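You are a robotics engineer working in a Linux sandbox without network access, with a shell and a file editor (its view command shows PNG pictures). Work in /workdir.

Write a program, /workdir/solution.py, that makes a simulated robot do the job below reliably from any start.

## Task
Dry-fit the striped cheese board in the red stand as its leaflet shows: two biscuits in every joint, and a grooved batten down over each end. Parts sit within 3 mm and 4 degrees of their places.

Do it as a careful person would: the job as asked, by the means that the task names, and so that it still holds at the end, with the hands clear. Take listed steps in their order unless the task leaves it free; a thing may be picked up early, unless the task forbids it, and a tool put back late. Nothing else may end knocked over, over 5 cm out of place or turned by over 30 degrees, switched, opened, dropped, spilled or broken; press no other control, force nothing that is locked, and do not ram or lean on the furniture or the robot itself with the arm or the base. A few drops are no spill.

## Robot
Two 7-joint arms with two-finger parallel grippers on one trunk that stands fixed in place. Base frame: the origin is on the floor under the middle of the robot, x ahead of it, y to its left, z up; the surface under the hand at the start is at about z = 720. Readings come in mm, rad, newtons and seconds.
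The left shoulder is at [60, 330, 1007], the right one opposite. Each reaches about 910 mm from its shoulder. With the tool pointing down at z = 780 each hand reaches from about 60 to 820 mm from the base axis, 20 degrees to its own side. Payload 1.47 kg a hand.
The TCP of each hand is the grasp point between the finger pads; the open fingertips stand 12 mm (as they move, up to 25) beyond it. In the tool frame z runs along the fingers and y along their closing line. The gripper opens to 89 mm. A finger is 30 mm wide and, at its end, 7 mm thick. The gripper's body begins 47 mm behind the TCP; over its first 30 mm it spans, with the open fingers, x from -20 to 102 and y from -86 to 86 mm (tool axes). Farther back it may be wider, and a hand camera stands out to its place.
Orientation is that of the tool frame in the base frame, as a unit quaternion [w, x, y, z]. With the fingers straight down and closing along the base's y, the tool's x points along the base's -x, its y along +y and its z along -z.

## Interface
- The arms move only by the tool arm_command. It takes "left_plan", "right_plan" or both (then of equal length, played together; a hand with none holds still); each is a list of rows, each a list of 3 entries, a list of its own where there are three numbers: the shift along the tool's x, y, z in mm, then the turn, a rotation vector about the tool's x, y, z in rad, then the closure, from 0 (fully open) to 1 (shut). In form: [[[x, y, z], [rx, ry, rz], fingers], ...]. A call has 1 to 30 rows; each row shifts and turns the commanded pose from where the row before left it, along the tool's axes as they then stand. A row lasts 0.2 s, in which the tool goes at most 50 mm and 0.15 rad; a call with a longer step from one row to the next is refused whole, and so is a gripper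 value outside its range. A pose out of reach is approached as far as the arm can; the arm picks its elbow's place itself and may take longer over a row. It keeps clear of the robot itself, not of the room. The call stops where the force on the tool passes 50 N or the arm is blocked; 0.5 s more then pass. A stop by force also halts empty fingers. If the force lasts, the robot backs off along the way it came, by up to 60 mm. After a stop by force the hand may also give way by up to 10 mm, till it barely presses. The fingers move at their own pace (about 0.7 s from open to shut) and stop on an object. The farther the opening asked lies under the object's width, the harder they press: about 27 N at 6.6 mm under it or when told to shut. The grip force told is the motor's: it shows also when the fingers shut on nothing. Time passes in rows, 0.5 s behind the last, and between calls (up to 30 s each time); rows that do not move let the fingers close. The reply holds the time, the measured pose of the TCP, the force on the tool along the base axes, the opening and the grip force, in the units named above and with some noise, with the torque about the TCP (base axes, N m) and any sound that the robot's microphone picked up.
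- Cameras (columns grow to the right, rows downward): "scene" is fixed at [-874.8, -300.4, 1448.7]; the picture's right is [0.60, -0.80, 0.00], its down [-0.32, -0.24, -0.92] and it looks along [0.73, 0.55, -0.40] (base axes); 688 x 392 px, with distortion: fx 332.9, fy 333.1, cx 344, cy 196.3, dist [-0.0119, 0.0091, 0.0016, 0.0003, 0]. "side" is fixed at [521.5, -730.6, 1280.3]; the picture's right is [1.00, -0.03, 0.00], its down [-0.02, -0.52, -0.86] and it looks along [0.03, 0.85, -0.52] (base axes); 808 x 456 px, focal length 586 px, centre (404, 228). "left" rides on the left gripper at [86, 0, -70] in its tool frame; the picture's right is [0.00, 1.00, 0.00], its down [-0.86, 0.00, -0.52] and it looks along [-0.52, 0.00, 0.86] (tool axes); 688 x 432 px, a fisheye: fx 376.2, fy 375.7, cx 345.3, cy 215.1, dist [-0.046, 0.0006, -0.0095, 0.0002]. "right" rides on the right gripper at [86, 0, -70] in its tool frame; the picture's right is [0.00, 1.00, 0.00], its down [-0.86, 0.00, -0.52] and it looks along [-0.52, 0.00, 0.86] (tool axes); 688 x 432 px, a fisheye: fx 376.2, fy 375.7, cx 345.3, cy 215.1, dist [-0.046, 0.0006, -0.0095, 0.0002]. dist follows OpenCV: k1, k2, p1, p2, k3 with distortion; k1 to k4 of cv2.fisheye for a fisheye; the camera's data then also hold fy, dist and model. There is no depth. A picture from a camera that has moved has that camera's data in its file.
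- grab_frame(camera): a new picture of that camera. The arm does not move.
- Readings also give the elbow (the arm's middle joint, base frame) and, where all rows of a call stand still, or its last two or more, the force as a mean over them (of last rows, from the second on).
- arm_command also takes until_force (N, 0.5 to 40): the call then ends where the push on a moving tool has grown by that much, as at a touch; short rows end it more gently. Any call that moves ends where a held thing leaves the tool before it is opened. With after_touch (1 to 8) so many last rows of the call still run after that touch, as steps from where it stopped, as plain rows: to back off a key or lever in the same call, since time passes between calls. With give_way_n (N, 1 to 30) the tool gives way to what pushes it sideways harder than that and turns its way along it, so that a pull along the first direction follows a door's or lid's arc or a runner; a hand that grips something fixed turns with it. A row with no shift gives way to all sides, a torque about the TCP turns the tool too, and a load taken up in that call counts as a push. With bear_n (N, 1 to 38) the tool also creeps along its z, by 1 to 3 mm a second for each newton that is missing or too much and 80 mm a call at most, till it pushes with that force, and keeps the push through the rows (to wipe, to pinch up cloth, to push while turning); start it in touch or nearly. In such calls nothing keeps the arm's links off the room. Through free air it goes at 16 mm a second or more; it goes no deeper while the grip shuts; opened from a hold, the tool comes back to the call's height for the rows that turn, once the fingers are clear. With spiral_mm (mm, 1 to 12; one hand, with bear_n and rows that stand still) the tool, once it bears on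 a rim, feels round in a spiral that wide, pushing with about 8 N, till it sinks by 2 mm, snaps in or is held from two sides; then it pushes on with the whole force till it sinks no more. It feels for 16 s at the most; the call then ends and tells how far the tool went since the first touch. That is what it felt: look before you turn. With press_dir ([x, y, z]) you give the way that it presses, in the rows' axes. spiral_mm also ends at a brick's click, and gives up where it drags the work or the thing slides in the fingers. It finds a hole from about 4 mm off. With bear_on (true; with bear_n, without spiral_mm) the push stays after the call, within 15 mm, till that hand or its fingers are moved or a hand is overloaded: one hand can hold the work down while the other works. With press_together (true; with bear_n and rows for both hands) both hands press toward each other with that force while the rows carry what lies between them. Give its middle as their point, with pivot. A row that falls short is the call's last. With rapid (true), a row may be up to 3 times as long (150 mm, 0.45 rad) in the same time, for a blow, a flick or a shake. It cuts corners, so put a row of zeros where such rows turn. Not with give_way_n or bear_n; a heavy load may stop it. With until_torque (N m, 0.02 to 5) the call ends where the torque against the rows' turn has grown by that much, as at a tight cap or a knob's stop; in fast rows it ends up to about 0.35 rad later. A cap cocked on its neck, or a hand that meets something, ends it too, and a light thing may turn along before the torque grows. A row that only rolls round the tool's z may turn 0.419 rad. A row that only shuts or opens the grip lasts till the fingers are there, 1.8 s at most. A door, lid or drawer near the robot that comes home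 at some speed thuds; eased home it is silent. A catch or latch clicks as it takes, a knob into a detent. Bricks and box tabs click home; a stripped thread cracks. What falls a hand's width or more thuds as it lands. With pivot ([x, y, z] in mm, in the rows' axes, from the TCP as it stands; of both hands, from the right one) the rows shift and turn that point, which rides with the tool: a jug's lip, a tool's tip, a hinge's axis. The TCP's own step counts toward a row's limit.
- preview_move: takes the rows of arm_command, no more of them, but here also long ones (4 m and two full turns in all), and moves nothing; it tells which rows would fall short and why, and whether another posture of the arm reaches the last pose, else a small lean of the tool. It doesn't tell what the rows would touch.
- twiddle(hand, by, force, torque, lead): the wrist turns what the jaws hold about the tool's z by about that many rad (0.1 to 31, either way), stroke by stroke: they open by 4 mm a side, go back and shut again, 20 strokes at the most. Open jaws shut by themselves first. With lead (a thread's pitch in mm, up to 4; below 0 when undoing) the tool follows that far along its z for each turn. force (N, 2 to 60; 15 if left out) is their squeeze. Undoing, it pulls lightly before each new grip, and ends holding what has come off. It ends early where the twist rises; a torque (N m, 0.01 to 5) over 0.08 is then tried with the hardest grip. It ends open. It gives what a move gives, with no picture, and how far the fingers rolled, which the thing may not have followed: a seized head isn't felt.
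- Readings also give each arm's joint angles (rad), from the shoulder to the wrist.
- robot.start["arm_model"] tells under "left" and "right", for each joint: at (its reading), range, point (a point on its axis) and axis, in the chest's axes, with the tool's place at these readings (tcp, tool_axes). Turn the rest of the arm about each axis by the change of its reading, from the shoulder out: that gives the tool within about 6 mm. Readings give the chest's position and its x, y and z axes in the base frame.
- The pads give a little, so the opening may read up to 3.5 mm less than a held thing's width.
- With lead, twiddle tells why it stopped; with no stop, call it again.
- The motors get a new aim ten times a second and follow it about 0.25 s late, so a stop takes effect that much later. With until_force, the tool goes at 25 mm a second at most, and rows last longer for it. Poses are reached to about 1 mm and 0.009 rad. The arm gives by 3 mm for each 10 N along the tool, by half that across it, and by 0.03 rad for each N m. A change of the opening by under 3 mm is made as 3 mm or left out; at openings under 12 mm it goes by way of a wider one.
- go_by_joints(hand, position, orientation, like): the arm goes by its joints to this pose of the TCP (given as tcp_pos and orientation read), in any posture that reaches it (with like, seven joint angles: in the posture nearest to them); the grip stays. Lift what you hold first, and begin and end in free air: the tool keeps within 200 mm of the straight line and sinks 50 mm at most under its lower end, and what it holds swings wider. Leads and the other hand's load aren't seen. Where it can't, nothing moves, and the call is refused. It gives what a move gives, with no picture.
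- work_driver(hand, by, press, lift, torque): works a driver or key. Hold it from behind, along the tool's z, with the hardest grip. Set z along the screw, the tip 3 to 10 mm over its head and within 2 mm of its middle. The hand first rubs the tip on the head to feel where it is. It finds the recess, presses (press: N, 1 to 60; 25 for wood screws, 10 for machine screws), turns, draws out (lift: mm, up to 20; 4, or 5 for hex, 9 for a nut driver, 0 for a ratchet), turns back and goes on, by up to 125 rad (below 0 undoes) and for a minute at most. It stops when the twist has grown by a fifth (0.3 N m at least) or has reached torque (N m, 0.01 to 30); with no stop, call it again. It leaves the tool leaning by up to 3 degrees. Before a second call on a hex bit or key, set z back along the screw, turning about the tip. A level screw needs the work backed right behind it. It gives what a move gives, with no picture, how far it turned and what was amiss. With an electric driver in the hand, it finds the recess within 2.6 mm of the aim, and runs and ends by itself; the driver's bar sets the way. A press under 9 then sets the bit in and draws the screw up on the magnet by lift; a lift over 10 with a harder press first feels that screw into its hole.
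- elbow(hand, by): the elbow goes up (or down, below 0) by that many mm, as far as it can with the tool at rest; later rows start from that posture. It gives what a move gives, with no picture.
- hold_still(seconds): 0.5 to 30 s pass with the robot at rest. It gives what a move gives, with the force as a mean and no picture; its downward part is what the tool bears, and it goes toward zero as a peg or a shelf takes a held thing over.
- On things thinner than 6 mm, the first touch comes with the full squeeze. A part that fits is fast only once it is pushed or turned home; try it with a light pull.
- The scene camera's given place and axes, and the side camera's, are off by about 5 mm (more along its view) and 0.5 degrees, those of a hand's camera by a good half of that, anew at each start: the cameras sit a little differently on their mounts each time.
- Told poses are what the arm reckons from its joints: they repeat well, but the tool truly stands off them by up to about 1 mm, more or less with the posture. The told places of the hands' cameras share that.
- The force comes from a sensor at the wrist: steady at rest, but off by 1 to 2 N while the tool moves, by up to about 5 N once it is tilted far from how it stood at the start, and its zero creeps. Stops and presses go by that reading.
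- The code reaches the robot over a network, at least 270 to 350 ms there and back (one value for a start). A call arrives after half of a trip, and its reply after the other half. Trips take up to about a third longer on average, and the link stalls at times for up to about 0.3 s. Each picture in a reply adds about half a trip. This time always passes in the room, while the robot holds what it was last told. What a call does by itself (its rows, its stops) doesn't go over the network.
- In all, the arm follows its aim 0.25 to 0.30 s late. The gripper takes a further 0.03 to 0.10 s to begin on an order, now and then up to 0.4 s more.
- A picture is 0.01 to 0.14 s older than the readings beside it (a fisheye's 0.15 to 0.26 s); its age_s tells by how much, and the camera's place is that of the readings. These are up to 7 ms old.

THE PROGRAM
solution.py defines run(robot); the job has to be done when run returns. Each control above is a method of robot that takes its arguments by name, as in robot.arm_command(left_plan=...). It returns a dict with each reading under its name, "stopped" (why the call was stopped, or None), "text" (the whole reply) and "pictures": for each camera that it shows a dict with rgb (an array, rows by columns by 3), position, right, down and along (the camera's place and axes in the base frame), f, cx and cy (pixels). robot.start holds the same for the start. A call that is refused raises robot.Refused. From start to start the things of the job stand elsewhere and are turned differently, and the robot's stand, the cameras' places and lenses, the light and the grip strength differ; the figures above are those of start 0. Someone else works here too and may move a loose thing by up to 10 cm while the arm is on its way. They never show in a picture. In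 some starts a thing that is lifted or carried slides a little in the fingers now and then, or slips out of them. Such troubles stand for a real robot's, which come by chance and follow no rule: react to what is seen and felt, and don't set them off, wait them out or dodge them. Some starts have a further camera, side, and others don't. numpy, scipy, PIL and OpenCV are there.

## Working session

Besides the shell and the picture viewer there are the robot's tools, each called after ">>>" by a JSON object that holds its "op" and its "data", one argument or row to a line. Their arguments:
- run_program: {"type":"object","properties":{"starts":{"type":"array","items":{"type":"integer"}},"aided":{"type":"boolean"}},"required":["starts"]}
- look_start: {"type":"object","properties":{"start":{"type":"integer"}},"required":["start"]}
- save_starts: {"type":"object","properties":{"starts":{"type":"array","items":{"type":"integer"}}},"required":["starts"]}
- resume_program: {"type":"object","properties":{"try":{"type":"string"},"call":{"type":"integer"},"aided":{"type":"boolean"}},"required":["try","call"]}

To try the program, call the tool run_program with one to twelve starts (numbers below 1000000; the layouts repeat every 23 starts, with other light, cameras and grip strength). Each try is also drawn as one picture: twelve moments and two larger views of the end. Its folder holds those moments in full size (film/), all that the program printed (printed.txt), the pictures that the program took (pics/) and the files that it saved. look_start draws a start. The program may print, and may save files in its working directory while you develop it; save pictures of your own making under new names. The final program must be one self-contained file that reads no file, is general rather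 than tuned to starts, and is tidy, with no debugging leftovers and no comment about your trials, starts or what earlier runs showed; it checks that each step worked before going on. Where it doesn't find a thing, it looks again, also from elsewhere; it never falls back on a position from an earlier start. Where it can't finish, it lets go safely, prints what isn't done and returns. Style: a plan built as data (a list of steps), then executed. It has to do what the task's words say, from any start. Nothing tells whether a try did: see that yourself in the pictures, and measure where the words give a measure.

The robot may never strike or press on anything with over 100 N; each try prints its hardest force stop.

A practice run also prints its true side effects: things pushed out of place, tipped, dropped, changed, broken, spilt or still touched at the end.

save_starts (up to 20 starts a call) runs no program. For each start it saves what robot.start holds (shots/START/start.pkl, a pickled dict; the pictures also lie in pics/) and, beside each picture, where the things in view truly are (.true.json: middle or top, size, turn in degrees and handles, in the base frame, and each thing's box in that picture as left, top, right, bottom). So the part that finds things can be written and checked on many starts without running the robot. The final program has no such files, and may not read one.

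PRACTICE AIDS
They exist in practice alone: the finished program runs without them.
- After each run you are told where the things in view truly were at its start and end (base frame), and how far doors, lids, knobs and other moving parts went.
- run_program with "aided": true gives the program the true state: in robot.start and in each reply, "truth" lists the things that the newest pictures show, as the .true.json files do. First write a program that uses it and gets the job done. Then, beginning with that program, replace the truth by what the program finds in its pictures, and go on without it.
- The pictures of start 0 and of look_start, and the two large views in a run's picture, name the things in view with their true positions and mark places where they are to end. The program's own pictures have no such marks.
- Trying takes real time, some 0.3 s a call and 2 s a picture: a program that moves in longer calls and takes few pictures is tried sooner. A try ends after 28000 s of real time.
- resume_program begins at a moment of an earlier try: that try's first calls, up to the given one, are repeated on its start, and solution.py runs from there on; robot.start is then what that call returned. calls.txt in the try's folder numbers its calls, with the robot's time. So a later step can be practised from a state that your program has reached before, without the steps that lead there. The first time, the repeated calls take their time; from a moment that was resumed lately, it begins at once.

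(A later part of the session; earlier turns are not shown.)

```bash
cd /workdir; cat dev/h.py; grep -n "met something" runs/032_start72/log.txt runs/032_start57/log.txt
```

```text
# ======== dev harness: logging only
import pickle as _pk, time as _time, traceback as _tb
np.set_printoptions(precision=1,suppress=True,linewidth=200)
_LOG=None; _N={'call':0,'pic':0,'t':0.0,'img':0}; _FITS=[]; _TR={}
def _log(*a):
    print('%4d %6.1f'%(_N['call'],_N['t']),*a,file=_LOG,flush=True)
def _d(pose,ref):
    d=ref.inverse()*pose; return 'd%s r%s'%(d.p,(1000*Rotation.from_matrix(d.R).as_rotvec()).round())
class _Robot:
    def __init__(s,r): s._r=r; s.start=r.start; s.Refused=r.Refused
    def __getattr__(s,name):
        f=getattr(s._r,name)
        def g(**k):
            d=f(**k); _N['call']+=1; _N['t']=d.get('time_s',_N['t'])
            if name=='grab_frame':
                _N['pic']=_N['call']; _N['truth']=d.get('truth'); _TR[_N['call']]=d.get('truth')
            if d.get('stopped') or 'ound' in d['text'] : _log('   !',name,{a:b for a,b in k.items() if 'plan' not in a},str(d.get('stopped'))[:70],[l for l in d['text'].split('\n') if 'ound' in l])
            return d
        return g
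def _wrap(obj,name,after=None,before=None):
    f=obj[name] if isinstance(obj,dict) else getattr(obj,name)
    def g(*a,**k):
        if before: before(*a,**k)
        try: r=f(*a,**k)
        except Mishap as e:
            if not getattr(e,'seen',0): _log('   MISHAP in',name,e); e.seen=1
            raise
        if after: after(r,*a,**k)
        return r
    if isinstance(obj,dict): obj[name]=g
    else: setattr(obj,name,g)
_SH={id(STAND_SHAPE):'stand',id(STAVE_SHAPE):'stave',id(BISCUIT_SHAPE):'biscuit',id(BATTEN_SHAPE):'batten',id(BATTEN_END):'batten',id(BATTEN_OUTLINE):'batten'}
def _after_locate(r,views,shape,guess,slack,leeway,floor=BENCH_Z+2,whole=True):
    if _N.get('quiet'): return
    v=views[0]
    T=_N.get('truth') or []; T=T.get('things',T) if isinstance(T,dict) else T
    T=sorted([t for t in T if isinstance(t,dict) and _SH[id(shape)] in t.get('name','') and 'centre' in t],key=lambda t:np.linalg.norm(t['centre']-r[0].p))
    tr=' TRUE%s err%s yaw%s tilt%s'%(np.array(T[0]['centre']).astype(int),r[0].p-T[0]['centre'],T[0].get('yaw'),T[0].get('tilt')) if T else ''
    _log('      fit',_SH[id(shape)],'pic',getattr(v,'n',None),_d(r[0],guess),'q%.2f'%r[1],tr)
    _FITS.append(dict(n=getattr(v,'n',None),cam=(v.camera.p,v.camera.R),clear=cv2.imencode('.png',np.minimum(v.clear/2,255).astype(np.uint8))[1],shape=_SH[id(shape)],guess=(guess.p,guess.R),pose=(r[0].p,r[0].R),q=r[1],slack=slack,leeway=leeway,floor=floor))
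_wrap(globals(),'locate',_after_locate)
def _tag(r,h,*a,**k): r.n=_N['pic']
_wrap(Hand,'view',_tag)
def _st(t):
    s=stance_of(t,0); return '%s az%d pi%d le%d'%(s[:3],*np.degrees(s[3:]).round())
_wrap(Hand,'travel',lambda r,h,goal,*a,**k:_log('    travel',h.side,_st(h.tool),'miss %.1f'%h.miss(h.aim),'q',h.joints))
_wrap(Hand,'settle',lambda r,h,goal,*a,**k:_log('    settle',h.tool.p-goal.p,'miss %.1f'%h.miss(goal),'f',h.force))
_wrap(Hand,'feel',lambda r,h,goal,*a,**k:_log('    feel',r,h.tool.p-goal.p,'f',h.force,'w',h.opening))
_wrap(Hand,'shut',lambda r,h,*a,**k:_log('    shut w',h.opening,'f',h.force,'err',h.tool.p-h.aim.p))
_wrap(Hand,'play')
_wrap(Hand,'take_posture',lambda r,h,like,o:_log('    posture',h.side,h.joints,'like',like))
_wrap(Job,'lower',lambda r,*a,**k:_log('   lower -> %.1f'%r))
_wrap(Job,'see_fitted',lambda r,j,*a,**k:_log('   check',r and (r[0].p-r[1].p)@j.stand.R))
_wrap(Job,'check'); _wrap(Job,'put_back',None,lambda j,h:_log('PUTBACK'))
_wrap(Job,'recover',None,lambda j:_log('RECOVER',j.active.side,_st(j.active.tool),'w',j.active.opening))
_wrap(Job,'take_aim',lambda r,j,hold,step:_log('   aim',(r[0].pose.p-hold.part.pose.p)@j.stand.R,'%.0f'%(1000*turn_between(hold.part.pose.R,r[0].pose.R)[2]),'over %.1f'%r[1]))
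_wrap(Job,'fit',None,lambda j,step:_log('STEP',step.name))
_wrap(Job,'set_aside',None,lambda j,part,step:_log('ASIDE',part.kind.name,part.pose.p))
_wrap(Job,'take',None,lambda j,hold:_log('  take',hold.part.kind.name,hold.part.pose.p,'yaw %.1f'%np.degrees(hold.part.pose.yaw),hold.grip.hand.side,'tilt',hold.tilt))
def _true(kind,p):
    T=_N.get('truth') or []; T=T.get('things',T) if isinstance(T,dict) else T
    T=sorted([t for t in T if isinstance(t,dict) and _SH[id(kind.shape)] in t.get('name','') and 'centre' in t],key=lambda t:np.linalg.norm(t['centre']-p))
    return ' TRUE%s err%s yaw%s tilt%s'%(np.array(T[0]['centre']).astype(int),p-T[0]['centre'],T[0].get('yaw'),T[0].get('tilt')) if T else ''
def _pp(part): return '%s %s up%s yaw%d'%(part.kind.name[:8],part.pose.p,part.pose.R[2].round(2).tolist(),np.degrees(part.pose.yaw))+_true(part.kind,part.pose.p)
_ST=[]
def _keep(tag,views,shape,pose,wooden,**k):
    _ST.append(dict(tag=tag,call=_N['call'],views=[dict(n=v.n,cam=(v.camera.p,v.camera.R),bench=v.bench,clear=cv2.imencode('.png',np.minimum(v.clear/2,255).astype(np.uint8))[1]) for v in views],shape=_SH[id(shape)],pose=pose and (pose.p,pose.R),wooden=[(b.pose.p,b.pose.R,b.half) for b in wooden],**k))
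_wrap(StrayWood,'sharpened',lambda r,s,shape,guess:(_keep('sharp',s.raw,shape,r,s.wooden,guess=(guess.p,guess.R)),_log('   sharpened',_d(r,guess),'like %.2f'%s.likeness(shape,r))))
_wrap(globals(),'locate_offered',lambda r,views,shape,exp:(_keep('offer',views,shape,r,[],guess=(exp.p,exp.R)),_log('   offered',_d(r,exp),'%.2f'%mean_edge_strength(views,shape,r))))
_wrap(Job,'drag',lambda r,j,hold,shift:_log('  DRAGGED',shift,_pp(hold.part)))
_swinit=StrayWood.__init__
def _sw(s,views,wooden,*a): _swinit(s,views,wooden,*a); s.raw=views; s.wooden=wooden
StrayWood.__init__=_sw
_wrap(StrayWood,'find',lambda r,s,shape,area:(_keep('find',s.raw,shape,r[0],s.wooden,area=np.packbits(area),q=r[1]),_log('   find',_SH[id(shape)],r[0] and r[0].p,'like %.2f'%r[1])))
_wrap(Job,'study',lambda r,j,part:_log('  STUDIED',_pp(part)))
_wrap(Job,'see_offered',lambda r,j,g,grip:_log('  OFFERED',r,_pp(g.held())))
_wrap(Job,'take_over',lambda r,j,g,grip:_log('  TAKEN OVER')); _wrap(Job,'retrieve')
_wrap(Job,'set_down',lambda r,*a,**k:_log('  SETDOWN',_pp(r)))
def _sv(r,j):
    _N['quiet']=0; _log('SURVEY stand',j.stand.p,'%.1f'%np.degrees(j.stand.yaw),[(p.kind.name[:3]+'F'*int(p.fallen),p.pose.p.round().tolist(),round(np.degrees(p.pose.yaw))) for p in j.loose])
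_wrap(Job,'survey',_sv,lambda j:_N.update(quiet=1))
_run=run
_print=print
def print(*a,**k):
    if k: return _print(*a,**k)
    _print(str(' '.join(map(str,a)))[:110])
def run(robot):
    global _LOG
    _LOG=open('log.txt','w')
    try: _run(_Robot(robot))
    except Exception: _log(_tb.format_exc()); print(_tb.format_exc()[-600:])
    print('calls',_N['call'],'t',_N['t'])
    _pk.dump(_ST,open('strays.pkl','wb')); _pk.dump(_FITS,open('fits.pkl','wb')); _pk.dump(_TR,open('truth.pkl','wb'))
runs/032_start72/log.txt:321: 249  468.6    MISHAP in take the right hand met something on its way down to the batten
runs/032_start72/log.txt:360: 269  509.1    MISHAP in take the right hand met something on its way down to the batten
runs/032_start57/log.txt:554: 475  956.7    MISHAP in take the right hand met something on its way down to the batten
runs/032_start57/log.txt:584: 500 1011.6    MISHAP in take the right hand met something on its way down to the batten
```

```bash
cd /workdir; sed -n 305,400p runs/032_start72/log.txt | sed -E 's/ +/ /g' | cut -c1-230
```

```text
 246 463.3 fit batten pic 246 d[-4.2 6. 1.5] r[ 0. -0. -241.] q0.38 
 246 463.3 fit batten pic 246 d[-3. 6.5 -1. ] r[ -0. 0. -296.] q0.36 
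 246 463.3 fit batten pic 246 d[1.5 0.4 1.2] r[-0. -0. 17.] q0.80 
 246 463.3 fit batten pic 246 d[ 5.6 1.8 -0.7] r[ 0. 0. -44.] q0.40 
 246 463.3 fit batten pic 246 d[ 5.1 6. -0.3] r[ 0. -0. -233.] q0.50 
 246 463.3 fit batten pic 246 d[4.7 4.8 1.6] r[ -0. 0. -15.] q0.67 
 246 463.3 fit batten pic 246 d[ 3.2 -5.7 0.2] r[ 0. 0. -210.] q0.44 
 246 463.3 fit batten pic 246 d[ 4.4 -6.4 -0.4] r[ -0. -0. -146.] q0.50 
 246 463.3 fit batten pic 246 d[-1.4 -0.2 -0.2] r[-0. 0. 17.] q0.57 
 246 463.3 fit batten pic 246 d[-0.1 -2. -0.2] r[ 0. -0. -268.] q0.54 
 246 463.3 fit batten pic 246 d[-3.5 -5.4 -1. ] r[ -0. 0. -147.] q0.33 
 247 466.1 travel right [ 718.5 -422.6 931.9] az91 pi0 le36 miss 0.5 q [-0.3 1. -0.1 0.6 0.7 1.7 -2. ]
 248 466.1 fit batten pic 248 d[-0.2 -0.5 -1.9] r[ -0. -0. -10.] q0.88 
 248 466.1 take batten [ 729.6 -410.5 811. ] yaw 91.0 right tilt 0
 249 468.6 ! arm_command {'until_force': 5.0} stopped in row 5 (right hand): the force on the tool changed by as muc []
 249 468.6 feel True [-9.3 3.5 72.2] f [-0.1 -0.1 0.2] w 30.1
 249 468.6 MISHAP in take the right hand met something on its way down to the batten
 249 468.6 RECOVER right [ 720.6 -423.4 924.8] az91 pi0 le36 w 30.1
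 252 475.5 travel right [ 580. -349.8 1019.7] az0 pi0 le42 miss 0.9 q [-0.2 -0.2 0.2 2.5 0.3 0.2 -0.2]
 254 478.6 travel right [ 579.8 -119.9 1020.2] az0 pi0 le42 miss 0.8 q [-0.7 -0.2 1.1 2.3 -0.4 0.3 0.8]
 258 485.9 travel left [ 579.6 400. 1020.8] az0 pi0 le42 miss 1.2 q [ 0.2 -0.2 -0.3 2.5 0.1 0.2 -0.3]
 260 488.9 travel left [ 580.6 169.9 1020.3] az0 pi0 le42 miss 1.0 q [-0.1 -0.2 0.4 2.3 -0.5 0.3 0.8]
 261 488.9 SURVEY stand [725.6 -99.1 730. ] 90.1 [('bat', [732.0, -416.0, 811.0], 75), ('bat', [798.0, -410.0, 811.0], 87)]
 261 488.9 STEP right batten
 263 500.7 travel right [ 717.3 -459.6 947.9] az75 pi0 le42 miss 1.9 q [-0.7 0.9 0.5 1. 0.3 1.4 -1.7]
 264 500.7 fit batten pic 264 d[2. 1.8 0.5] r[ 0. -0. -5.] q0.67 
 264 500.7 fit batten pic 264 d[-5.5 -0.4 1.3] r[ -0. -0. 184.] q0.38 
 264 500.7 fit batten pic 264 d[4.8 2.2 0.8] r[ 0. -0. 257.] q0.38 
 264 500.7 fit batten pic 264 d[5.9 2. 0.1] r[ 0. -0. -12.] q0.94 
 264 500.7 fit batten pic 264 d[5.6 5.4 0.5] r[ -0. -0. -260.] q0.38 
 264 500.7 fit batten pic 264 d[ 3.8 1.3 -0.8] r[ 0. 0. 76.] q0.50 
 264 500.7 fit batten pic 264 d[ 6.2 -1.9 0.8] r[-0. -0. 5.] q0.56 
 264 500.7 fit batten pic 264 d[ 4.4 -2.8 -2.3] r[ 0. -0. 96.] q0.38 
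 264 500.7 fit batten pic 264 d[ 5.8 -0.6 2.3] r[ 0. 0. 83.] q0.56 
 264 500.7 fit batten pic 264 d[ 4.3 -1.9 -1.3] r[-0. -0. 4.] q0.62 
 264 500.7 fit batten pic 264 d[ 4.2 -3.6 0.8] r[ 0. 0. -368.] q0.38 
 264 500.7 fit batten pic 264 d[ 1. -0.3 -1. ] r[ -0. 0. 245.] q0.62 
 265 503.9 travel right [ 708.4 -442.7 951.9] az89 pi0 le36 miss 1.2 q [-0.6 1. 0.5 0.7 0.2 1.6 -1.8]
 266 503.9 fit batten pic 266 d[-1.8 -5.5 0.5] r[-0. 0. 31.] q0.50 
 266 503.9 fit batten pic 266 d[-2.8 5.1 -1.6] r[ -0. -0. -179.] q0.50 
 266 503.9 fit batten pic 266 d[-2.3 4.9 -0.2] r[ 0. -0. 12.] q0.62 
 266 503.9 fit batten pic 266 d[-0.6 -0. 0.8] r[-0. 0. 10.] q0.80 
 266 503.9 fit batten pic 266 d[5. 5.6 0.6] r[ -0. -0. -36.] q0.50 
 266 503.9 fit batten pic 266 d[-5.7 5.7 2. ] r[-0. 0. 30.] q0.55 
 266 503.9 fit batten pic 266 d[ 3.9 -3.6 0.7] r[-0. -0. 62.] q0.56 
 266 503.9 fit batten pic 266 d[ 5.7 -5.6 -2.1] r[ -0. -0. -86.] q0.62 
 266 503.9 fit batten pic 266 d[-5.6 -5.2 -0.7] r[ -0. 0. -16.] q0.43 
 266 503.9 fit batten pic 266 d[ 2.1 0.2 -0.4] r[ 0. -0. 8.] q0.71 
 266 503.9 fit batten pic 266 d[ 5.3 -2.8 0.5] r[ 0. 0. 47.] q0.40 
 266 503.9 fit batten pic 266 d[-1.4 -5.9 0.7] r[ 0. -0. 107.] q0.58 
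 267 506.8 travel right [ 718.1 -423.2 932. ] az91 pi0 le36 miss 1.1 q [-0.5 1.1 0.5 0.7 0.2 1.6 -1.8]
 268 506.8 fit batten pic 268 d[-0.1 -0.2 0.5] r[-0. 0. -5.] q0.88 
 268 506.8 take batten [ 730. -410.7 811. ] yaw 90.5 right tilt 0
 269 509.1 ! arm_command {'until_force': 5.0} stopped in row 5 (right hand): the force on the tool changed by as muc []
 269 509.1 feel True [-10.4 4. 72.6] f [-0.5 -0.7 -0.2] w 29.4
 269 509.1 MISHAP in take the right hand met something on its way down to the batten
 269 509.1 RECOVER right [ 719.7 -423.1 925.2] az91 pi0 le36 w 29.4
 272 516.2 travel right [ 579. -349.9 1018.2] az0 pi0 le42 miss 2.1 q [-0.8 -0.3 0.8 2.4 0.8 0.3 -0.6]
 274 519.3 travel right [ 579. -120.1 1018.6] az0 pi0 le42 miss 1.9 q [-1. -0.6 1.4 2.3 0.7 0.4 0. ]
 277 524.9 travel left [ 580.1 399.9 1020.9] az0 pi0 le42 miss 1.4 q [-0. -0.2 -0.1 2.4 0.3 0.2 -0.4]
 279 528.0 travel left [ 581.9 170.1 1020.7] az1 pi0 le42 miss 2.6 q [-0.5 -0.2 0.7 2.3 -0.4 0.3 0.7]
 281 535.2 travel left [ 690.1 331.1 1009.9] az0 pi0 le36 miss 1.3 q [-0.5 0.2 0.5 2. -0.2 0.4 0.2]
 283 538.7 travel left [521.5 59.1 980. ] az0 pi0 le30 miss 2.0 q [-0.2 -0.1 0.8 2.2 -0.5 0.6 0.9]
 286 545.1 travel right [ 688.7 -250. 1038.9] az0 pi0 le36 miss 1.9 q [-0.8 0.3 1.1 1.9 -0.6 0.5 0.6]
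 288 548.0 travel right [ 518.9 -250.6 978.9] az0 pi0 le30 miss 1.8 q [-0.6 -0.5 0.8 2.5 0.5 0.5 -0.2]
 289 548.0 find batten [ 730.2 -411.3 831.8] like 1.00
 289 548.0 SURVEY stand [725.6 -99.1 730. ] 90.1 [('bat', [800.0, -410.0, 811.0], 87), ('batF', [730.0, -411.0, 832.0], 84)]
 289 548.0 STEP right batten
 290 557.0 travel right [ 643.4 -399.4 907.8] az-7 pi0 le62 miss 2.0 q [-0.8 0.5 0.8 2.4 0.3 -0.8 -0.5]
 292 559.9 travel right [ 675.7 -456.8 923.7] az-7 pi30 le38 miss 1.6 q [-1.3 0.6 1.1 2.1 0.2 0.2 -0.3]
 294 563.9 travel right [ 721. -409.1 954.2] az-7 pi0 le18 miss 2.1 q [-0.6 0.5 0.6 1.6 -0.4 0.8 0.2]
 296 567.8 travel right [ 689. -351.7 920.8] az-7 pi-30 le38 miss 1.9 q [-0.3 0.3 0.4 2. -1.4 0.7 1.1]
 297 567.8 find batten None like 0.00
 297 567.8 MISHAP in study the fallen batten is not to be seen clearly
 297 567.8 RECOVER right [ 689. -351.7 920.8] az-7 pi-30 le38 w 89.0
 299 572.7 travel right [ 579.2 -350.7 1018.6] az0 pi0 le42 miss 1.9 q [-0.1 -0.2 0.1 2.5 0.2 0.2 -0.2]
 301 575.8 travel right [ 579.5 -120.8 1019.1] az0 pi0 le42 miss 1.4 q [-0.6 -0.2 1. 2.3 -0.5 0.3 0.9]
 304 581.5 travel left [ 579.9 400.4 1020.2] az0 pi0 le42 miss 1.0 q [-0.3 -0.2 0.2 2.4 0.5 0.2 -0.5]
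 306 584.5 travel left [ 581.6 170. 1020.7] az0 pi0 le42 miss 2.3 q [-0.7 -0.3 1.1 2.4 -0. 0.2 0.4]
 308 592.1 travel left [ 690.3 331.1 1009.6] az0 pi0 le36 miss 1.6 q [-0.9 0.3 0.9 2. -0.5 0.4 0.3]
 310 595.6 travel left [522.1 59.3 980. ] az0 pi0 le30 miss 2.7 q [-0.8 -0.2 1.3 2.2 -0.2 0.5 0.7]
 313 602.1 travel right [ 688.8 -250.7 1038.4] az0 pi0 le36 miss 2.4 q [-0.2 0.1 0.4 1.9 -0.3 0.5 0.4]
 315 605.0 travel right [ 519.5 -251.4 978.6] az0 pi0 le30 miss 2.3 q [-0.2 -0.3 0.4 2.5 0.1 0.4 0.2]
 316 605.0 find batten [ 730.1 -411.5 831.6] like 0.99
 316 605.0 SURVEY stand [725.6 -99.1 730. ] 90.1 [('bat', [800.0, -412.0, 811.0], 88), ('batF', [730.0, -411.0, 832.0], 85)]
 316 605.0 STEP right batten
 317 615.2 travel right [ 643.7 -425.7 908.2] az10 pi0 le62 miss 1.7 q [ 1.8 -0.8 -1.9 2.4 0.1 -0.5 -0.9]
 319 618.1 travel right [ 691.3 -471.1 923.1] az10 pi30 le38 miss 2.1 q [ 1.9 -0.8 -2.1 1.8 0.2 0.6 -0.6]
 321 622.0 travel right [ 720.9 -412.1 954.2] az10 pi0 le18 miss 2.1 q [ 2.5 -0.6 -2.5 1.5 -0.3 0.9 -0.1]
 323 625.3 travel right [ 673.3 -366.5 920.3] az10 pi-30 le38 miss 2.1 q [ 2.5 -0.3 -2.5 2.1 -1.6 0.4 1. ]
 324 625.3 find batten None like 0.00
 324 625.3 MISHAP in study the fallen batten is not to be seen clearly
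 324 625.3 RECOVER right [ 673.3 -366.5 920.3] az10 pi-30 le38 w 89.0
 326 630.4 travel right [ 579.1 -350.7 1018.4] az0 pi0 le42 miss 2.2 q [ 2.7 0.3 -2.7 2.5 0.5 0.2 -0.4]
 328 633.5 travel right [ 579.3 -120.8 1018.2] az0 pi0 le42 miss 2.3 q [ 2.2 0.4 -1.8 2.3 0.3 0.3 0.3]
 331 639.2 travel left [ 579.9 399.8 1020.3] az0 pi0 le42 miss 0.5 q [-0.6 -0.2 0.4 2.4 0.7 0.3 -0.7]
```

```bash
cd /workdir; sed -n 540,590p runs/032_start57/log.txt | sed -E 's/ +/ /g' | cut -c1-230
```

```text
 472 950.9 fit batten pic 472 d[-0.7 -0.3 -0.5] r[ 0. -0. 12.] q0.80 
 472 950.9 fit batten pic 472 d[3.9 5.6 0.8] r[ -0. 0. -53.] q0.47 
 472 950.9 fit batten pic 472 d[-0.7 4.9 1.5] r[ -0. 0. -261.] q0.36 
 472 950.9 fit batten pic 472 d[ 3.9 7. -0.8] r[ -0. 0. -22.] q0.40 
 472 950.9 fit batten pic 472 d[ 4.8 -4.9 -0.6] r[ 0. -0. -143.] q0.50 
 472 950.9 fit batten pic 472 d[-5.5 -5.5 -0.3] r[ 0. 0. -64.] q0.27 
 472 950.9 fit batten pic 472 d[1.2 0.2 0. ] r[-0. 0. 10.] q0.43 
 472 950.9 fit batten pic 472 d[ 5.9 -3. 0.6] r[ 0. 0. 38.] q0.33 
 472 950.9 fit batten pic 472 d[-1.6 -5.8 0.9] r[ 0. -0. 226.] q0.50 
 473 954.0 travel right [ 716.6 -423.2 933.3] az90 pi0 le36 miss 3.5 q [-0.6 1.1 0.6 0.7 0.1 1.6 -1.8]
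 474 954.0 fit batten pic 474 d[1.2 0.4 0.7] r[ 0. 0. -14.] q0.75 
 474 954.0 take batten [ 730.3 -410.7 811. ] yaw 90.7 right tilt 0
 475 956.7 ! arm_command {'until_force': 5.0} stopped in row 6 (right hand): the force on the tool changed by as muc []
 475 956.7 feel True [-12.1 2.3 69.6] f [0.1 0. 0.8] w 30.4
 475 956.7 MISHAP in take the right hand met something on its way down to the batten
 475 956.7 RECOVER right [ 718.4 -424.8 922.2] az90 pi0 le36 w 30.4
 478 963.6 travel right [ 580.3 -349.6 1020.2] az0 pi0 le42 miss 1.1 q [-0.9 -0.4 0.9 2.4 0.8 0.3 -0.7]
 480 967.5 travel right [ 580. -120.7 1019.8] az0 pi0 le42 miss 1.2 q [-1.1 -0.6 1.4 2.2 0.7 0.4 -0. ]
 483 973.6 travel left [ 579.7 400.6 1020. ] az0 pi0 le42 miss 1.1 q [-0.3 -0.2 0.2 2.4 0.5 0.2 -0.5]
 485 976.7 travel left [ 581.2 170. 1019. ] az0 pi0 le42 miss 2.0 q [-0.8 -0.3 1.1 2.4 0. 0.2 0.4]
 487 984.7 travel left [ 690.2 331.2 1009.4] az0 pi0 le36 miss 1.9 q [-0.9 0.3 1. 2. -0.5 0.4 0.4]
 489 988.2 travel left [521.3 59.6 977.8] az0 pi0 le30 miss 2.9 q [-0.8 -0.2 1.3 2.2 -0.2 0.5 0.7]
 492 994.8 travel right [ 689.9 -250.4 1039.5] az0 pi0 le36 miss 0.9 q [-1.9 -0.4 1.9 1.9 0.5 0.5 -0.2]
 494 997.6 travel right [ 519.5 -251.1 981.3] az0 pi0 le30 miss 2.4 q [-0.7 -0.5 0.9 2.5 0.6 0.5 -0.2]
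 495 997.6 SURVEY stand [725. -99.7 730. ] 90.1 [('bat', [730.0, -410.0, 811.0], 89), ('bat', [802.0, -412.0, 811.0], 89)]
 495 997.6 STEP right batten
 496 1006.2 travel right [ 711.6 -443.2 949. ] az89 pi0 le36 miss 1.3 q [-0.5 1.1 0.5 0.6 0.2 1.7 -1.8]
 497 1006.2 fit batten pic 497 d[4.1 1.8 0.4] r[ 0. 0. -13.] q0.42 
 497 1006.2 fit batten pic 497 d[ 3. 3.4 -1.8] r[ -0. 0. -205.] q0.25 
 497 1006.2 fit batten pic 497 d[-3.2 4. -0.7] r[ 0. 0. -160.] q0.50 
 497 1006.2 fit batten pic 497 d[-1. -0.1 0.5] r[-0. 0. 19.] q1.00 
 497 1006.2 fit batten pic 497 d[ 3.5 0.7 -0.2] r[-0. -0. 43.] q0.31 
 497 1006.2 fit batten pic 497 d[-2.5 5. 0.7] r[ -0. -0. -286.] q0.50 
 497 1006.2 fit batten pic 497 d[ 2.8 7.1 -1.6] r[ 0. -0. 72.] q0.50 
 497 1006.2 fit batten pic 497 d[ 6.3 -5.1 -1.4] r[ -0. -0. -68.] q0.38 
 497 1006.2 fit batten pic 497 d[ 1.2 -3.6 -0.8] r[ -0. 0. 239.] q0.36 
 497 1006.2 fit batten pic 497 d[ 2.5 -4.2 -0.2] r[ -0. -0. -23.] q0.67 
 497 1006.2 fit batten pic 497 d[-0.2 -2.9 -0.3] r[ -0. 0. -164.] q0.36 
 497 1006.2 fit batten pic 497 d[ 1. -6.1 -1. ] r[ -0. 0. 149.] q0.40 
 498 1009.0 travel right [ 716.8 -423.2 931.8] az91 pi0 le36 miss 1.4 q [-0.5 1.1 0.5 0.6 0.1 1.6 -1.8]
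 499 1009.0 fit batten pic 499 d[ 1. 0.3 -0.2] r[ 0. -0. -46.] q1.00 
 499 1009.0 take batten [ 730.1 -411. 811. ] yaw 91.1 right tilt 0
 500 1011.6 ! arm_command {'until_force': 5.0} stopped in row 6 (right hand): the force on the tool changed by as muc []
 500 1011.6 feel True [-10.9 3.1 69.7] f [0. 0. 0.8] w 29.6
 500 1011.6 MISHAP in take the right hand met something on its way down to the batten
 500 1011.6 RECOVER right [ 719.5 -424.3 922.3] az91 pi0 le36 w 29.6
 503 1018.5 travel right [ 579.4 -349.9 1020.6] az0 pi0 le42 miss 1.3 q [-0.8 -0.3 0.8 2.4 0.8 0.3 -0.6]
 505 1021.7 travel right [ 579.9 -119.5 1020.3] az0 pi0 le42 miss 1.0 q [-1. -0.6 1.4 2.2 0.7 0.4 0. ]
 508 1027.4 travel left [ 579.9 400.4 1020.5] az0 pi0 le42 miss 1.0 q [-0.5 -0.2 0.4 2.4 0.6 0.2 -0.6]
 510 1030.4 travel left [ 580.7 170.2 1018.8] az0 pi0 le42 miss 1.8 q [-0.9 -0.4 1.2 2.4 0.2 0.2 0.2]
 512 1038.4 travel left [ 689.8 330.6 1010. ] az0 pi0 le36 miss 1.0 q [-2.2 -0.3 2.2 2. 0.5 0.4 -0.3]
```

```bash
cd /workdir; cat src/40_plan.py
```

```text
# ---------------------------------------------------------------- choosing grips

SIDES = [Pose(R=np.round(R)) for R in Rotation.create_group("O").as_matrix()]
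BODY_POINTS = np.concatenate([box.points(10.0) for box in BODY[:3]])
FINGER_ROOM = 6.0  # between each open finger and the part
LIFT = 35.0
TIPPED = (0, 8, -8, 15, -15, 22, -22)  # degrees by which the fingers may tip a stave on the bench as they shut
EASED = (0, 1, -1, 2, -2, 3, -3, 4, -4)  # degrees by which a part may be tilted on its way into a joint


@dataclass(eq=False)
class Grip:
    hand: Hand
    tool: Pose  # in the part's axes
    width: float  # 0 for a push with shut fingers
    depth: float
    cost: float


@dataclass(eq=False)
class Hold:
    """A grip on a part in one pose, which may be tilted from its resting pose for the arm to reach it."""
    grip: Grip
    part: Part
    tilt: float
    lift: float
    cost: float

    def tool(self, height=0.0):
        tool = tilted(self.part, self.tilt) * self.grip.tool
        return tool.shifted(way_up(self.part, tool) * height)

    @property
    def opening(self):
        tipping = self.part.free * STAVE[2] * abs(math.sin(math.radians(self.tilt)))
        return self.grip.width and self.grip.width + 2 * FINGER_ROOM + tipping

    def is_clear(self, obstacles):
        hull = Hull(self.opening)
        return all(self.grip.hand.clearance(self.tool(height), hull, obstacles) >= 0
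                   for height in np.linspace(0, self.lift, 4))


def tilted(part, degrees):
    """A part's pose when it is tilted about the edge by which it rests or enters its joint."""
    if not degrees:
        return part.pose
    half, angle = part.kind.shape.half, math.radians(degrees)
    pivot, R = np.array([half[0] - 4.0, 0, -half[2]]), turn(np.eye(3)[part.kind.slack_axis] * angle)
    return part.pose * Pose(pivot - R @ pivot + UP * half[1] * abs(math.sin(angle)), R)


def way_up(part, tool):
    """The direction in which a part is lifted: along the finger pads, unless something guides it."""
    return unit(UP - tool.R[2, 1] * tool.R[:, 1]) if part.free else UP


def body_is_clear(half, tool):
    """Whether the gripper's body keeps off the part that it grips."""
    return Box(Pose(), half).distance(tool.to_base(BODY_POINTS)).min() > 5.0


def side_grips(hands, kind, side, leans, spots):
    """Grips from the side that is the z of this frame, with the camera toward its x."""
    half = np.abs(side.R.T) @ kind.shape.half
    for (i, lean), (j, (along, depth)) in itertools.product(enumerate(np.radians(leans)), enumerate(spots)):
        R = orientation(0, 0, lean)
        tips = np.array([along, 0, half[2] - depth + FINGER_WIDTH / 2 * abs(math.sin(lean))])
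        tool = Pose(tips - FINGER_REACH * R[:, 2], R)
        _, down, ahead = (tool * NOMINAL_MOUNT).to_local(half * [1, 0, 1])
        if body_is_clear(half, tool):
            cost = i + j + 4.0 * (abs(down) > 0.58 * ahead)
            yield from (Grip(hand, side * tool, 2 * half[1], depth, cost) for hand in hands)


def fitting_grips(hands, kind):
    """The grips with which a part can go into the board."""
    return [grip for twin in Part(kind, Pose()).twins(2) for grip in side_grips(hands, kind, twin, kind.leans, kind.spots)]


def carrying_grips(hands, part):
    """Grips from above on a part as it rests."""
    grips = []
    for side in SIDES:
        half = np.abs(side.R.T) @ part.kind.shape.half
        if (part.pose * side).R[2, 2] > 0.7 and half[1] < 20.0:
            spots = [(-share * half[0], min(19.0, 2 * half[2] - 2.0)) for share in ((0, 0.35, 0.7) if half[0] > 50 else (0,))]
            grips += side_grips(hands, part.kind, side, (25, 12, 38, 0), spots)
    return grips


def rescue_grips(hands, part):
    """Grips from above on a part that lies anyhow. A leaning tool takes it with the lower corners of its pads."""
    half, upward, grips = part.kind.shape.half, part.pose.R[2], []
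    length = half * (half > 50)
    for across in (*np.eye(3), *-np.eye(3)):
        width, slope = 2 * abs(across @ half), across @ upward
        if width > 60 or abs(slope) > 0.6:
            continue
        up = unit(upward - slope * across)
        shares = (0, 0.35, -0.35, 0.65, -0.65, 0.85, -0.85) if length.any() else (0,)
        for share, degrees, below in itertools.product(shares, (0, 5, -5, 15, -15, 30, -30, 45, -45, 58, -58), (6.0, 0.0)):
            lean = math.radians(degrees)
            R = np.column_stack([np.cross(across, up), across, up]) @ orientation(0, 0, lean)
            inset = min(6.0, (below / 2 + 1.2) / abs(math.sin(lean))) if degrees else FINGER_WIDTH / 2
            beyond = (below - inset * abs(math.sin(lean))) / math.cos(lean)
            tool = Pose(share * length, R) * Pose([np.sign(lean) * (FINGER_WIDTH / 2 - inset), 0, beyond - finger_reach(width)])
            if body_is_clear(half, tool):
                cost = abs(degrees) / (30.0 if below else 8.0) + 2.0 * abs(share) + 2.0 * (below == 0)
                grips += [Grip(hand, tool, width, below, cost) for hand in hands]
    return grips


def holds(grips, parts, tilts, lift):
    """The ways in which these grips reach a part in one of these poses, straight up from it too; cheapest first."""
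    found = []
    for part, tilt in itertools.product(parts, tilts):
        pose = tilted(part, tilt)
        for grip in grips:
            hand, tool = grip.hand, pose * grip.tool
            if tool.R[2, 2] < -0.3:
                stretch = max(hand.stretch(tool), hand.stretch(tool.shifted(way_up(part, tool) * lift)))
                if stretch <= MOST_STRETCH:
                    twist = abs(math.remainder(tool.yaw + 0.8 * hand.mirror, math.tau))
                    across = -hand.mirror * tool.p[1] / 200.0
                    strain = max(0.0, stretch - EASY_STRETCH) / 5.0 + max(0.0, twist - 1.0) + max(0.0, across)
                    found.append(Hold(grip, part, tilt, lift, strain + abs(tilt) * (0.25 if part.free else 3.0)))
    return sorted(found, key=lambda hold: hold.cost)


def taking_holds(grips, part):
    on_edge = part.kind.slack_axis == 0 and not part.fallen
    return holds(grips, [part], (TIPPED if part.free else EASED) if on_edge else (0,), LIFT)


def fitting_holds(grips, place):
    return holds(grips, [Part(place.kind, pose) for pose in place.twins(2)], EASED, place.kind.travel + 6.0)


@dataclass
class Transfer:
    take: Hold
    put: Hold

    @property
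    def cost(self):
        return self.take.grip.cost + self.take.cost + self.put.cost


def cheapest_transfer(takes, puts, obstacles):
    """The cheapest pair of holds with the same grip that both keep clear."""
    by_grip, clear = {}, functools.cache(lambda hold: hold.is_clear(obstacles))
    for put in puts:
        by_grip.setdefault(put.grip, []).append(put)
    transfers = [Transfer(take, put) for take in takes for put in by_grip.get(take.grip, ())]
    return next((t for t in sorted(transfers, key=lambda t: t.cost) if clear(t.take) and clear(t.put)), None)


def plan_fitting(hands, part, place, obstacles):
    """How one hand brings a part from where it is to its place in the board, if any can."""
    grips = fitting_grips(hands, part.kind)
    return cheapest_transfer(taking_holds(grips, part), fitting_holds(grips, place), obstacles)


class Room:
    """How far each place on the bare bench is from anything else."""

    def __init__(self, bare, obstacles):
        free = bare & ~np.any([box.distance(PlanView.grid(box.pose.p[2])) < 0 for box in obstacles], axis=0)
        self.map = distance_transform_edt(free) * PlanView.PITCH

    @staticmethod
    def look_up(image, points):
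        return map_coordinates(image, ((points[..., :2] - PlanView.place(0, 0)) / PlanView.PITCH).T, order=0, mode="nearest")

    def round(self, outlines):
        """The least room round each outline of points."""
        return self.look_up(self.map, outlines).min(0)

    def detour(self):
        """How far each place is from the front of the bench between the hands, going round whatever stands on it."""
        straight = np.linalg.norm(PlanView.grid(0.0)[..., :2] - MEETING_POINTS[0][:2], axis=-1)
        reached, detour = straight < 60.0, straight / 3.0
        for _ in range(80):
            reached = binary_dilation(reached, iterations=4, mask=self.map > 10.0)
            detour += 4 * PlanView.PITCH * ~reached
        return detour

    def hardship(self, outline):
        """How hard a part with this outline is to get."""
        return self.look_up(self.detour, outline).mean() / 6.0 - 0.7 * min(self.round(outline), 60.0)

    def spots(self, part):
        """Places where a part could stand, or a fallen one lie, each with the room round it."""
        rest = laid_level(part.kind.shape, Pose(R=part.pose.R if part.fallen else None), BENCH_Z)
        outline = part.kind.shape.box(rest).points(20.0)
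        nudges = np.array(list(itertools.product(range(0, 40, 10), range(0, 50, 10), [0])))
        for yaw, *corner in itertools.product(np.radians(range(0, 360, 30)), range(500, 680, 40), range(-300, 450, 50), [0]):
            rooms = self.round((corner + nudges)[:, None] + outline @ turn(UP * yaw).T)
            if rooms.max() > 16.0:
                yield Part(part.kind, Pose.level(corner + nudges[rooms.argmax()], yaw) * rest, True, part.fallen), rooms.max()


def best_grips(candidates, obstacles, count=3):
    """A few cheap, clear holds for each hand and way round."""
    groups = {}
    for hold in sorted(candidates, key=lambda hold: hold.grip.cost + hold.cost):
        group = groups.setdefault((hold.grip.hand, *np.sign(np.round(hold.grip.tool.R[:, 1]))), {})
        if len(group) < count and hold.grip not in group and hold.is_clear(obstacles):
            group[hold.grip] = hold
    return [hold for group in groups.values() for hold in group.values()]


def plan_setting_aside(takes, place, spots, hands, obstacles, later_obstacles):
    """How a part gets to one of these spots on the bench, from where it can later go to its place."""
    fits = best_grips(fitting_holds(fitting_grips(hands, place.kind), place), later_obstacles)
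    options = []
    for spot, room in spots:
        downs = [Transfer(take, put) for take in takes for put in holds([take.grip], [spot], (0,), LIFT)]
        ups = [Transfer(take, fit) for fit in fits for take in holds([fit.grip], [spot], (0,), LIFT)]
        if downs and ups:
            down, up = min(downs, key=lambda t: t.cost), min(ups, key=lambda t: t.cost)
            options.append((down.cost + up.cost + max(0.0, 60.0 - room) / 8.0, down, up))
    return next((down for _, down, up in sorted(options, key=lambda option: option[0])
                 if down.put.is_clear(obstacles) and up.take.is_clear(later_obstacles)), None)


def plan_laying_out(takes, spots, obstacles):
    """How a fallen part gets to a roomy spot between the hands."""
    transfers = [(take.grip.cost + take.cost + put.cost + abs(spot.pose.p[1]) / 40.0 + max(0.0, 70.0 - room) / 6.0, Transfer(take, put))
                 for spot, room in spots for take in takes for put in holds([take.grip], [spot], (0,), LIFT)]
    return next((transfer for _, transfer in sorted(transfers, key=lambda t: t[0]) if transfer.put.is_clear(obstacles)), None)


def drag_shifts(part, along, room, obstacles):
    """The shifts that bring a fallen part more into the open when it is pressed this far along its length, each with
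    what it gains. An end can only be pulled, and the rest then trails."""
    half = part.kind.shape.half
    length = part.pose.R @ (half * (half > 50))
    spine = part.pose.p + np.outer(np.linspace(along - 0.4 * along, along, 3) if along else np.linspace(-0.9, 0.9, 7), length)
    gaps = [min(box.distance(spine).min(), np.median(half)) - 1.5 for box in obstacles]
    for yaw in 2 * ALL_YAWS[::2]:
        way = np.array([math.cos(yaw), math.sin(yaw), 0])
        for shift in np.outer(np.arange(6.0, 200.0, 6.0), way) if along * (way @ length) > -20.0 else ():
            if any(box.distance(spine + shift).min() < gap for box, gap in zip(obstacles, gaps)) or spine[:, 0].min() + shift[0] < 520:
                break
            gain = room.hardship(spine) - room.hardship(spine + shift) - np.linalg.norm(shift) / 15.0
            if gain > 0 and np.linalg.norm(shift) > 20:
                yield gain, shift


def pressing_holds(hands, part, along, obstacles):
    """How a corner of the shut fingers can be set on a fallen part, this far along its length."""
    half, grips = part.kind.shape.half, []
    top = part.pose.to_base(along * half * (half > 50)) + UP * np.min(half / (np.abs(part.pose.R[2]) + 1e-9))
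    for azimuth, lean in itertools.product(2 * ALL_YAWS[::4], np.radians([20, 35, 50, 62])):
        tool = Pose(top, orientation(azimuth, 0, lean)) * Pose([FINGER_WIDTH / 2, 0, -FINGER_REACH])
        grips += [Grip(hand, part.pose.inverse() * tool, 0.0, 0.0, lean) for hand in hands]
    return best_grips(holds(grips, [part], (0,), LIFT), obstacles)


def plan_drag(hands, part, room, obstacles):
    """How shut fingers slide a fallen part straight to where it is easier to get: their hold and the shift."""
    options, hull = [], Hull(0.0)
    for along in (0, 0.85, -0.85) if part.kind.shape.half.max() > 50 else (0,):
        presses = sorted(pressing_holds(hands, part, along, obstacles), key=lambda press: press.cost + press.grip.cost)
        options += [(gain, presses, shift) for gain, shift in drag_shifts(part, along, room, obstacles) if presses]
    for _, presses, shift in sorted(options, key=lambda option: -option[0]):
        for press in presses:
            hand, tools = press.grip.hand, [press.tool().shifted(shift * share) for share in np.linspace(1, 0, 10)]
            if hand.stretch(tools[0]) <= MOST_STRETCH and all(hand.clearance(tool, hull, obstacles) >= 0 for tool in tools):
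                return press, shift
    return None


# ---------------------------------------------------------------- passing a part from hand to hand

MEETING_POINTS = [(580, 0, 790), (580, 0, 830), (560, 0, 880), (540, 0, 950), (520, 0, 1020)]
MEETING_TURNS = [(0, -25, 0), (0, -5, 0), (0, -45, 0), (0, -25, 30), (0, -25, -30)]  # degrees about x, y and z


@dataclass
class Handover:
    take: Hold  # of the giving hand
    meeting: Pose  # of the part
    grip: Grip  # of the other hand
    put: Hold  # with that grip, which may have the part upside down

    @property
    def offering(self):
        """The giving hand's tool pose."""
        return self.meeting * self.take.grip.tool


def can_meet(giving, taking):
    """Whether two grips on one part leave room for each other, coming and going."""
    if not -0.8 < giving.tool.R[:, 2] @ taking.tool.R[:, 2] < 0.45:
        return False
    hull = Hull(taking.width + 2 * FINGER_ROOM)
    boxes = [box.grown(8.0) for box in BODY] + finger_boxes(giving.width) + finger_boxes(giving.width + 2 * FINGER_ROOM)
    for giver, taker in ((0, 0), (0, RUN_UP / 2), (RUN_UP / 2, 0)):
        points = backed_off(giving.tool, giver).to_local(backed_off(taking.tool, taker).to_base(hull.points))
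        if any(np.any(box.distance(points) < hull.room + 2.0) for box in boxes):
            return False
    return True


def meeting_poses(giving, taking):
    """Poses of a part in which each hand comes from its own side, and the taking hand's camera looks down."""
    a, b = giving.tool.R[:, 2], taking.tool.R[:, 2]
    level = Rotation.align_vectors([-UP, [0, taking.hand.mirror, 0]], [a + b, a - b])[0]
    for point, degrees in itertools.product(MEETING_POINTS, MEETING_TURNS):
        R = (Rotation.from_euler("xyz", degrees, degrees=True) * level).as_matrix()
        if (R @ taking.tool.R @ NOMINAL_MOUNT.R)[2, 2] < -0.3:
            yield Pose(point - R @ (giving.tool.p + taking.tool.p) / 2, R)


def plan_handover(takes, place, hands, obstacles):
    """How a part gets from one of these holds into the other hand, in a grip with which that hand can fit it."""
    fits = best_grips(fitting_holds(fitting_grips(hands, place.kind), place), obstacles)
    pairs = [Transfer(take, fit) for take in takes for fit in fits if take.grip.hand is not fit.grip.hand]
    pairs.sort(key=lambda pair: pair.cost + pair.put.grip.cost)
    for pair, twin in itertools.product(pairs, Part(place.kind, Pose()).twins(0)):
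        grips = pair.take.grip, replace(pair.put.grip, tool=twin * pair.put.grip.tool)
        for meeting in meeting_poses(*grips) if can_meet(*grips) else ():
            if all(grip.hand.can_take(meeting * grip.tool, Part(place.kind, grip.tool.inverse()), obstacles) for grip in grips):
                return Handover(pair.take, meeting, grips[1], pair.put)
    return None
```

```bash
cd /workdir; cat dev/all.sh; sed -n 1,200p dev/fake.py | cut -c1-220; cat src/28_arm.py | head -20; cat src/00_head.py
```

```text
cd /workdir; (python3 dev/fake.py 0 1 2 3 4 5 6 7 8 9 10 11 > /tmp/a.txt 2>&1 &  python3 dev/fake.py 12 13 14 15 16 17 18 19 20 21 22 > /tmp/b.txt 2>&1; wait); cat /tmp/a.txt /tmp/b.txt | cut -c1-500
# kinematic stand-in robot: tests planning and motion without pictures
__name__='x'
exec(open('/workdir/dev/t11.py').read())
from kin import Kin
class Fake:
    class Refused(Exception): pass
    def __init__(s,n):
        s.start=pickle.load(open(f'/workdir/shots/{n}/start.pkl','rb')); st=s.start
        s.K={h:Kin(st['arm_model'][h],np.array(st['chest position'])) for h in('left','right')}
        s.q={h:np.array(st[h+'_joint angles']) for h in s.K}; s.w={h:88.8 for h in s.K}; s.width={h:0 for h in s.K}
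        s.aim={h:Pose(*s.K[h].fk(s.q[h])[:2]) for h in s.K}; s.t=0; s.events=[]; s.step=''
        s.start=dict(st,**s.reply())
    def reply(s):
        d={'stopped':None}
        for h in s.K:
            p,R=s.K[h].fk(s.q[h])[:2]; x,y,z,w=Rotation.from_matrix(R).as_quat()
            d.update({h+'_tcp_pos':p,h+'_orientation':[w,x,y,z],h+'_ft_force':[0,0,0],h+'_gripper_width':s.w[h],h+'_joint angles':s.q[h]})
        return d
    def arm_command(s,**k):
        for h in s.K:
            worst=0
            for sh,rv,c in k.get(h+'_plan',[]):
                assert np.linalg.norm(sh)<=50 and np.linalg.norm(rv)<=.15
                s.t+=.2; s.w[h]=max((1-c)*89,s.width[h])
                for _ in range(2):
                    s.aim[h]=s.aim[h]*Pose(np.array(sh)/2,turn(np.array(rv)/2)) if _==0 else end
                    if _==0: end=(s.aim[h]*Pose(np.array(sh)/2,turn(np.array(rv)/2)).inverse())*Pose(sh,turn(rv))
                    s.q[h],e=s.K[h].ik(s.aim[h].p,s.aim[h].R,s.q[h],25)
                worst=max(worst,e)
            if worst>3: s.events.append(f'SHORT {h[0]} {worst:.0f} [{s.step}] {s.q[h].round(1)}')
        s.t+=.9
        return s.reply()
    def elbow(s,hand,by):
        a=(s.q[hand][0]-s.q[hand][2])/2; p,R=s.K[hand].fk(s.q[hand])[:2]
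        if s.q[hand][5]>0: s.q[hand],_=s.K[hand].ik(p,R,REST_POSTURE+[a,0,-a,0,0,0,0])
        return s.reply()
    def go_by_joints(s,hand,position,orientation,like):
        R=q2R(orientation); q,e=s.K[hand].ik(np.array(position),R,like)
        P=np.array([s.K[hand].fk(x)[0] for x in np.linspace(s.q[hand],q,20)]); line=np.linspace(P[0],P[-1],60)
        sink=min(P[0,2],P[-1,2])-P[:,2].min(); off=np.linalg.norm(P[:,None]-line,axis=2).min(1).max()
        if sink>45 or off>180: s.events.append(f'REFUSED {hand} [{s.step}] {sink:.0f} {off:.0f} {s.q[hand].round(1)}'); raise s.Refused()
        s.q[hand]=q; s.aim[hand]=Pose(position,R); s.t+=4
        s.events.append(f'J{hand[0]}{like[0]:.1f}'+('*'+s.step[:22].replace(' ','_'))*bool(s.width[hand]>0))
        return s.reply()
class DV:
    def behind(s,b): return s
    def uncovered(s): return s
edge_strength=lambda *a:0
Hand.view=lambda s,*a:DV()
def locate(views,shape,guess,*a,**k): return guess,1.0
Job.sight=lambda s,view,part:(part.pose,1.0)
_shut=Hand.shut
def shut(h,part,width): h.robot.width[h.side]=width; _shut(h,part,width); h.robot.width[h.side]=width
Hand.shut=shut
_open=Hand.open
def opn(h,*a,**k): h.robot.width[h.side]=0; _open(h,*a,**k)
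Hand.open=opn
def survey(j):
    for hand in j.hands:
        j.use(hand); hand.open(FULL_OPENING)
        for *p,le in SURVEY_ROUNDS[0][hand.side]: hand.travel(Pose(p,orientation(0,0,math.radians(le))),j.obstacles())
    m=mk(LAY); j.stand,j.rack,j.holder,j.loose,j.bare=m.stand,m.rack,m.holder,m.loose,m.bare
    for p in j.loose:
        if p.kind is GROOVED_BATTEN: p.pose=Pose.level([round(p.pose.p[0],-1),round(p.pose.p[1],-1),811],np.pi/2)
Job.survey=survey
_fit=Job.fit
def fit(j,step): j.hands[0].robot.step=step.name; return _fit(j,step)
Job.fit=fit
_aside=Job.set_aside
def aside(j,part,step):
    r=_aside(j,part,step); j.hands[0].robot.events.append('P'+part.kind.name[:3]+(str(r.pose.p[:2].round())+'%d'%np.degrees(r.pose.yaw) if r else '-none')); return r
Job.set_aside=aside
if os.environ.get('PATCH'): exec(os.environ['PATCH'])
for LAY in map(int,sys.argv[1:]):
    r=Fake((LAY+int(os.environ.get('SHIFT',0)))%23); t=time.time(); run(r); print(LAY,'t %d cpu %d'%(r.t,time.time()-t),' '.join(r.events),flush=True)
# ---------------------------------------------------------------- the arm's joints

SHOULDER = np.array([60.0, 330.0, 1007.0])
WRIST_BEHIND, WRIST_OFFSET = 247.0, 76.0
EASY_STRETCH, MOST_STRETCH = 625.0, 643.0  # from the shoulder to the wrist joint; the arm is straight at 650


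class Arm:
    """A model of the arm that foresees which posture a move of the tool leads to."""

    def __init__(self, start, side):
        model, chest = start["arm_model"][side], Pose(start["chest position"], np.transpose(start["chest axes"]))
        self.at, self.limits = np.array(model["at"]), np.array(model["range"])
        self.points, self.axes = chest.to_base(model["point"]), np.array(model["axis"]) @ chest.R.T
        self.tool = chest * Pose(model["tcp"], np.transpose(model["tool_axes"]))

    def place(self, joints):
        """The tool's pose, and a point on each joint's axis and its direction."""
        frame, points, axes = Pose(), [], []
        for point, axis, R in zip(self.points, self.axes, turn(self.axes * (joints - self.at)[:, None])):
"""Dry-fits the striped cheese board in the red stand. Lengths are in mm, angles in rad unless named in degrees."""

import contextlib
import copy
import functools
import itertools
import math
from collections import Counter
from dataclasses import dataclass, replace

import cv2
import numpy as np
from scipy.ndimage import binary_dilation, distance_transform_edt, gaussian_filter1d, label, map_coordinates, minimum_filter1d
from scipy.optimize import least_squares
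from scipy.spatial.transform import Rotation

UP = np.array([0.0, 0.0, 1.0])

# The kit. A part's own axes start in its middle and run, as it sits in the board, along the board, across it and up.
# A batten's x points out of its groove.
BENCH_Z = 720.0
STAND = np.array([260.0, 70.0, 20.0])
POCKET = np.array([236.0, 20.0, 12.0])
STAVE = np.array([180.0, 18.0, 34.0])
TONGUE = np.array([8.0, 5.0])
SLOT_OFFSET = 48.0
BISCUIT = np.array([56.0, 4.0, 23.0])
BISCUIT_RACKED_Z = BENCH_Z + 17.3
RACK = np.array([158.0, 158.0, 11.0])
BATTEN = np.array([26.0, 18.0, 170.0])
GROOVE = np.array([10.2, 10.0])  # at the ends, where it flares
LIP_CHAMFER = 1.3
BATTEN_PLAY = 0.7
BATTEN_RACKED_Z = BENCH_Z + 91.0
HOLDER = np.array([154.0, 50.0, 26.0])
HOLDER_Z = BENCH_Z + HOLDER[2]
```

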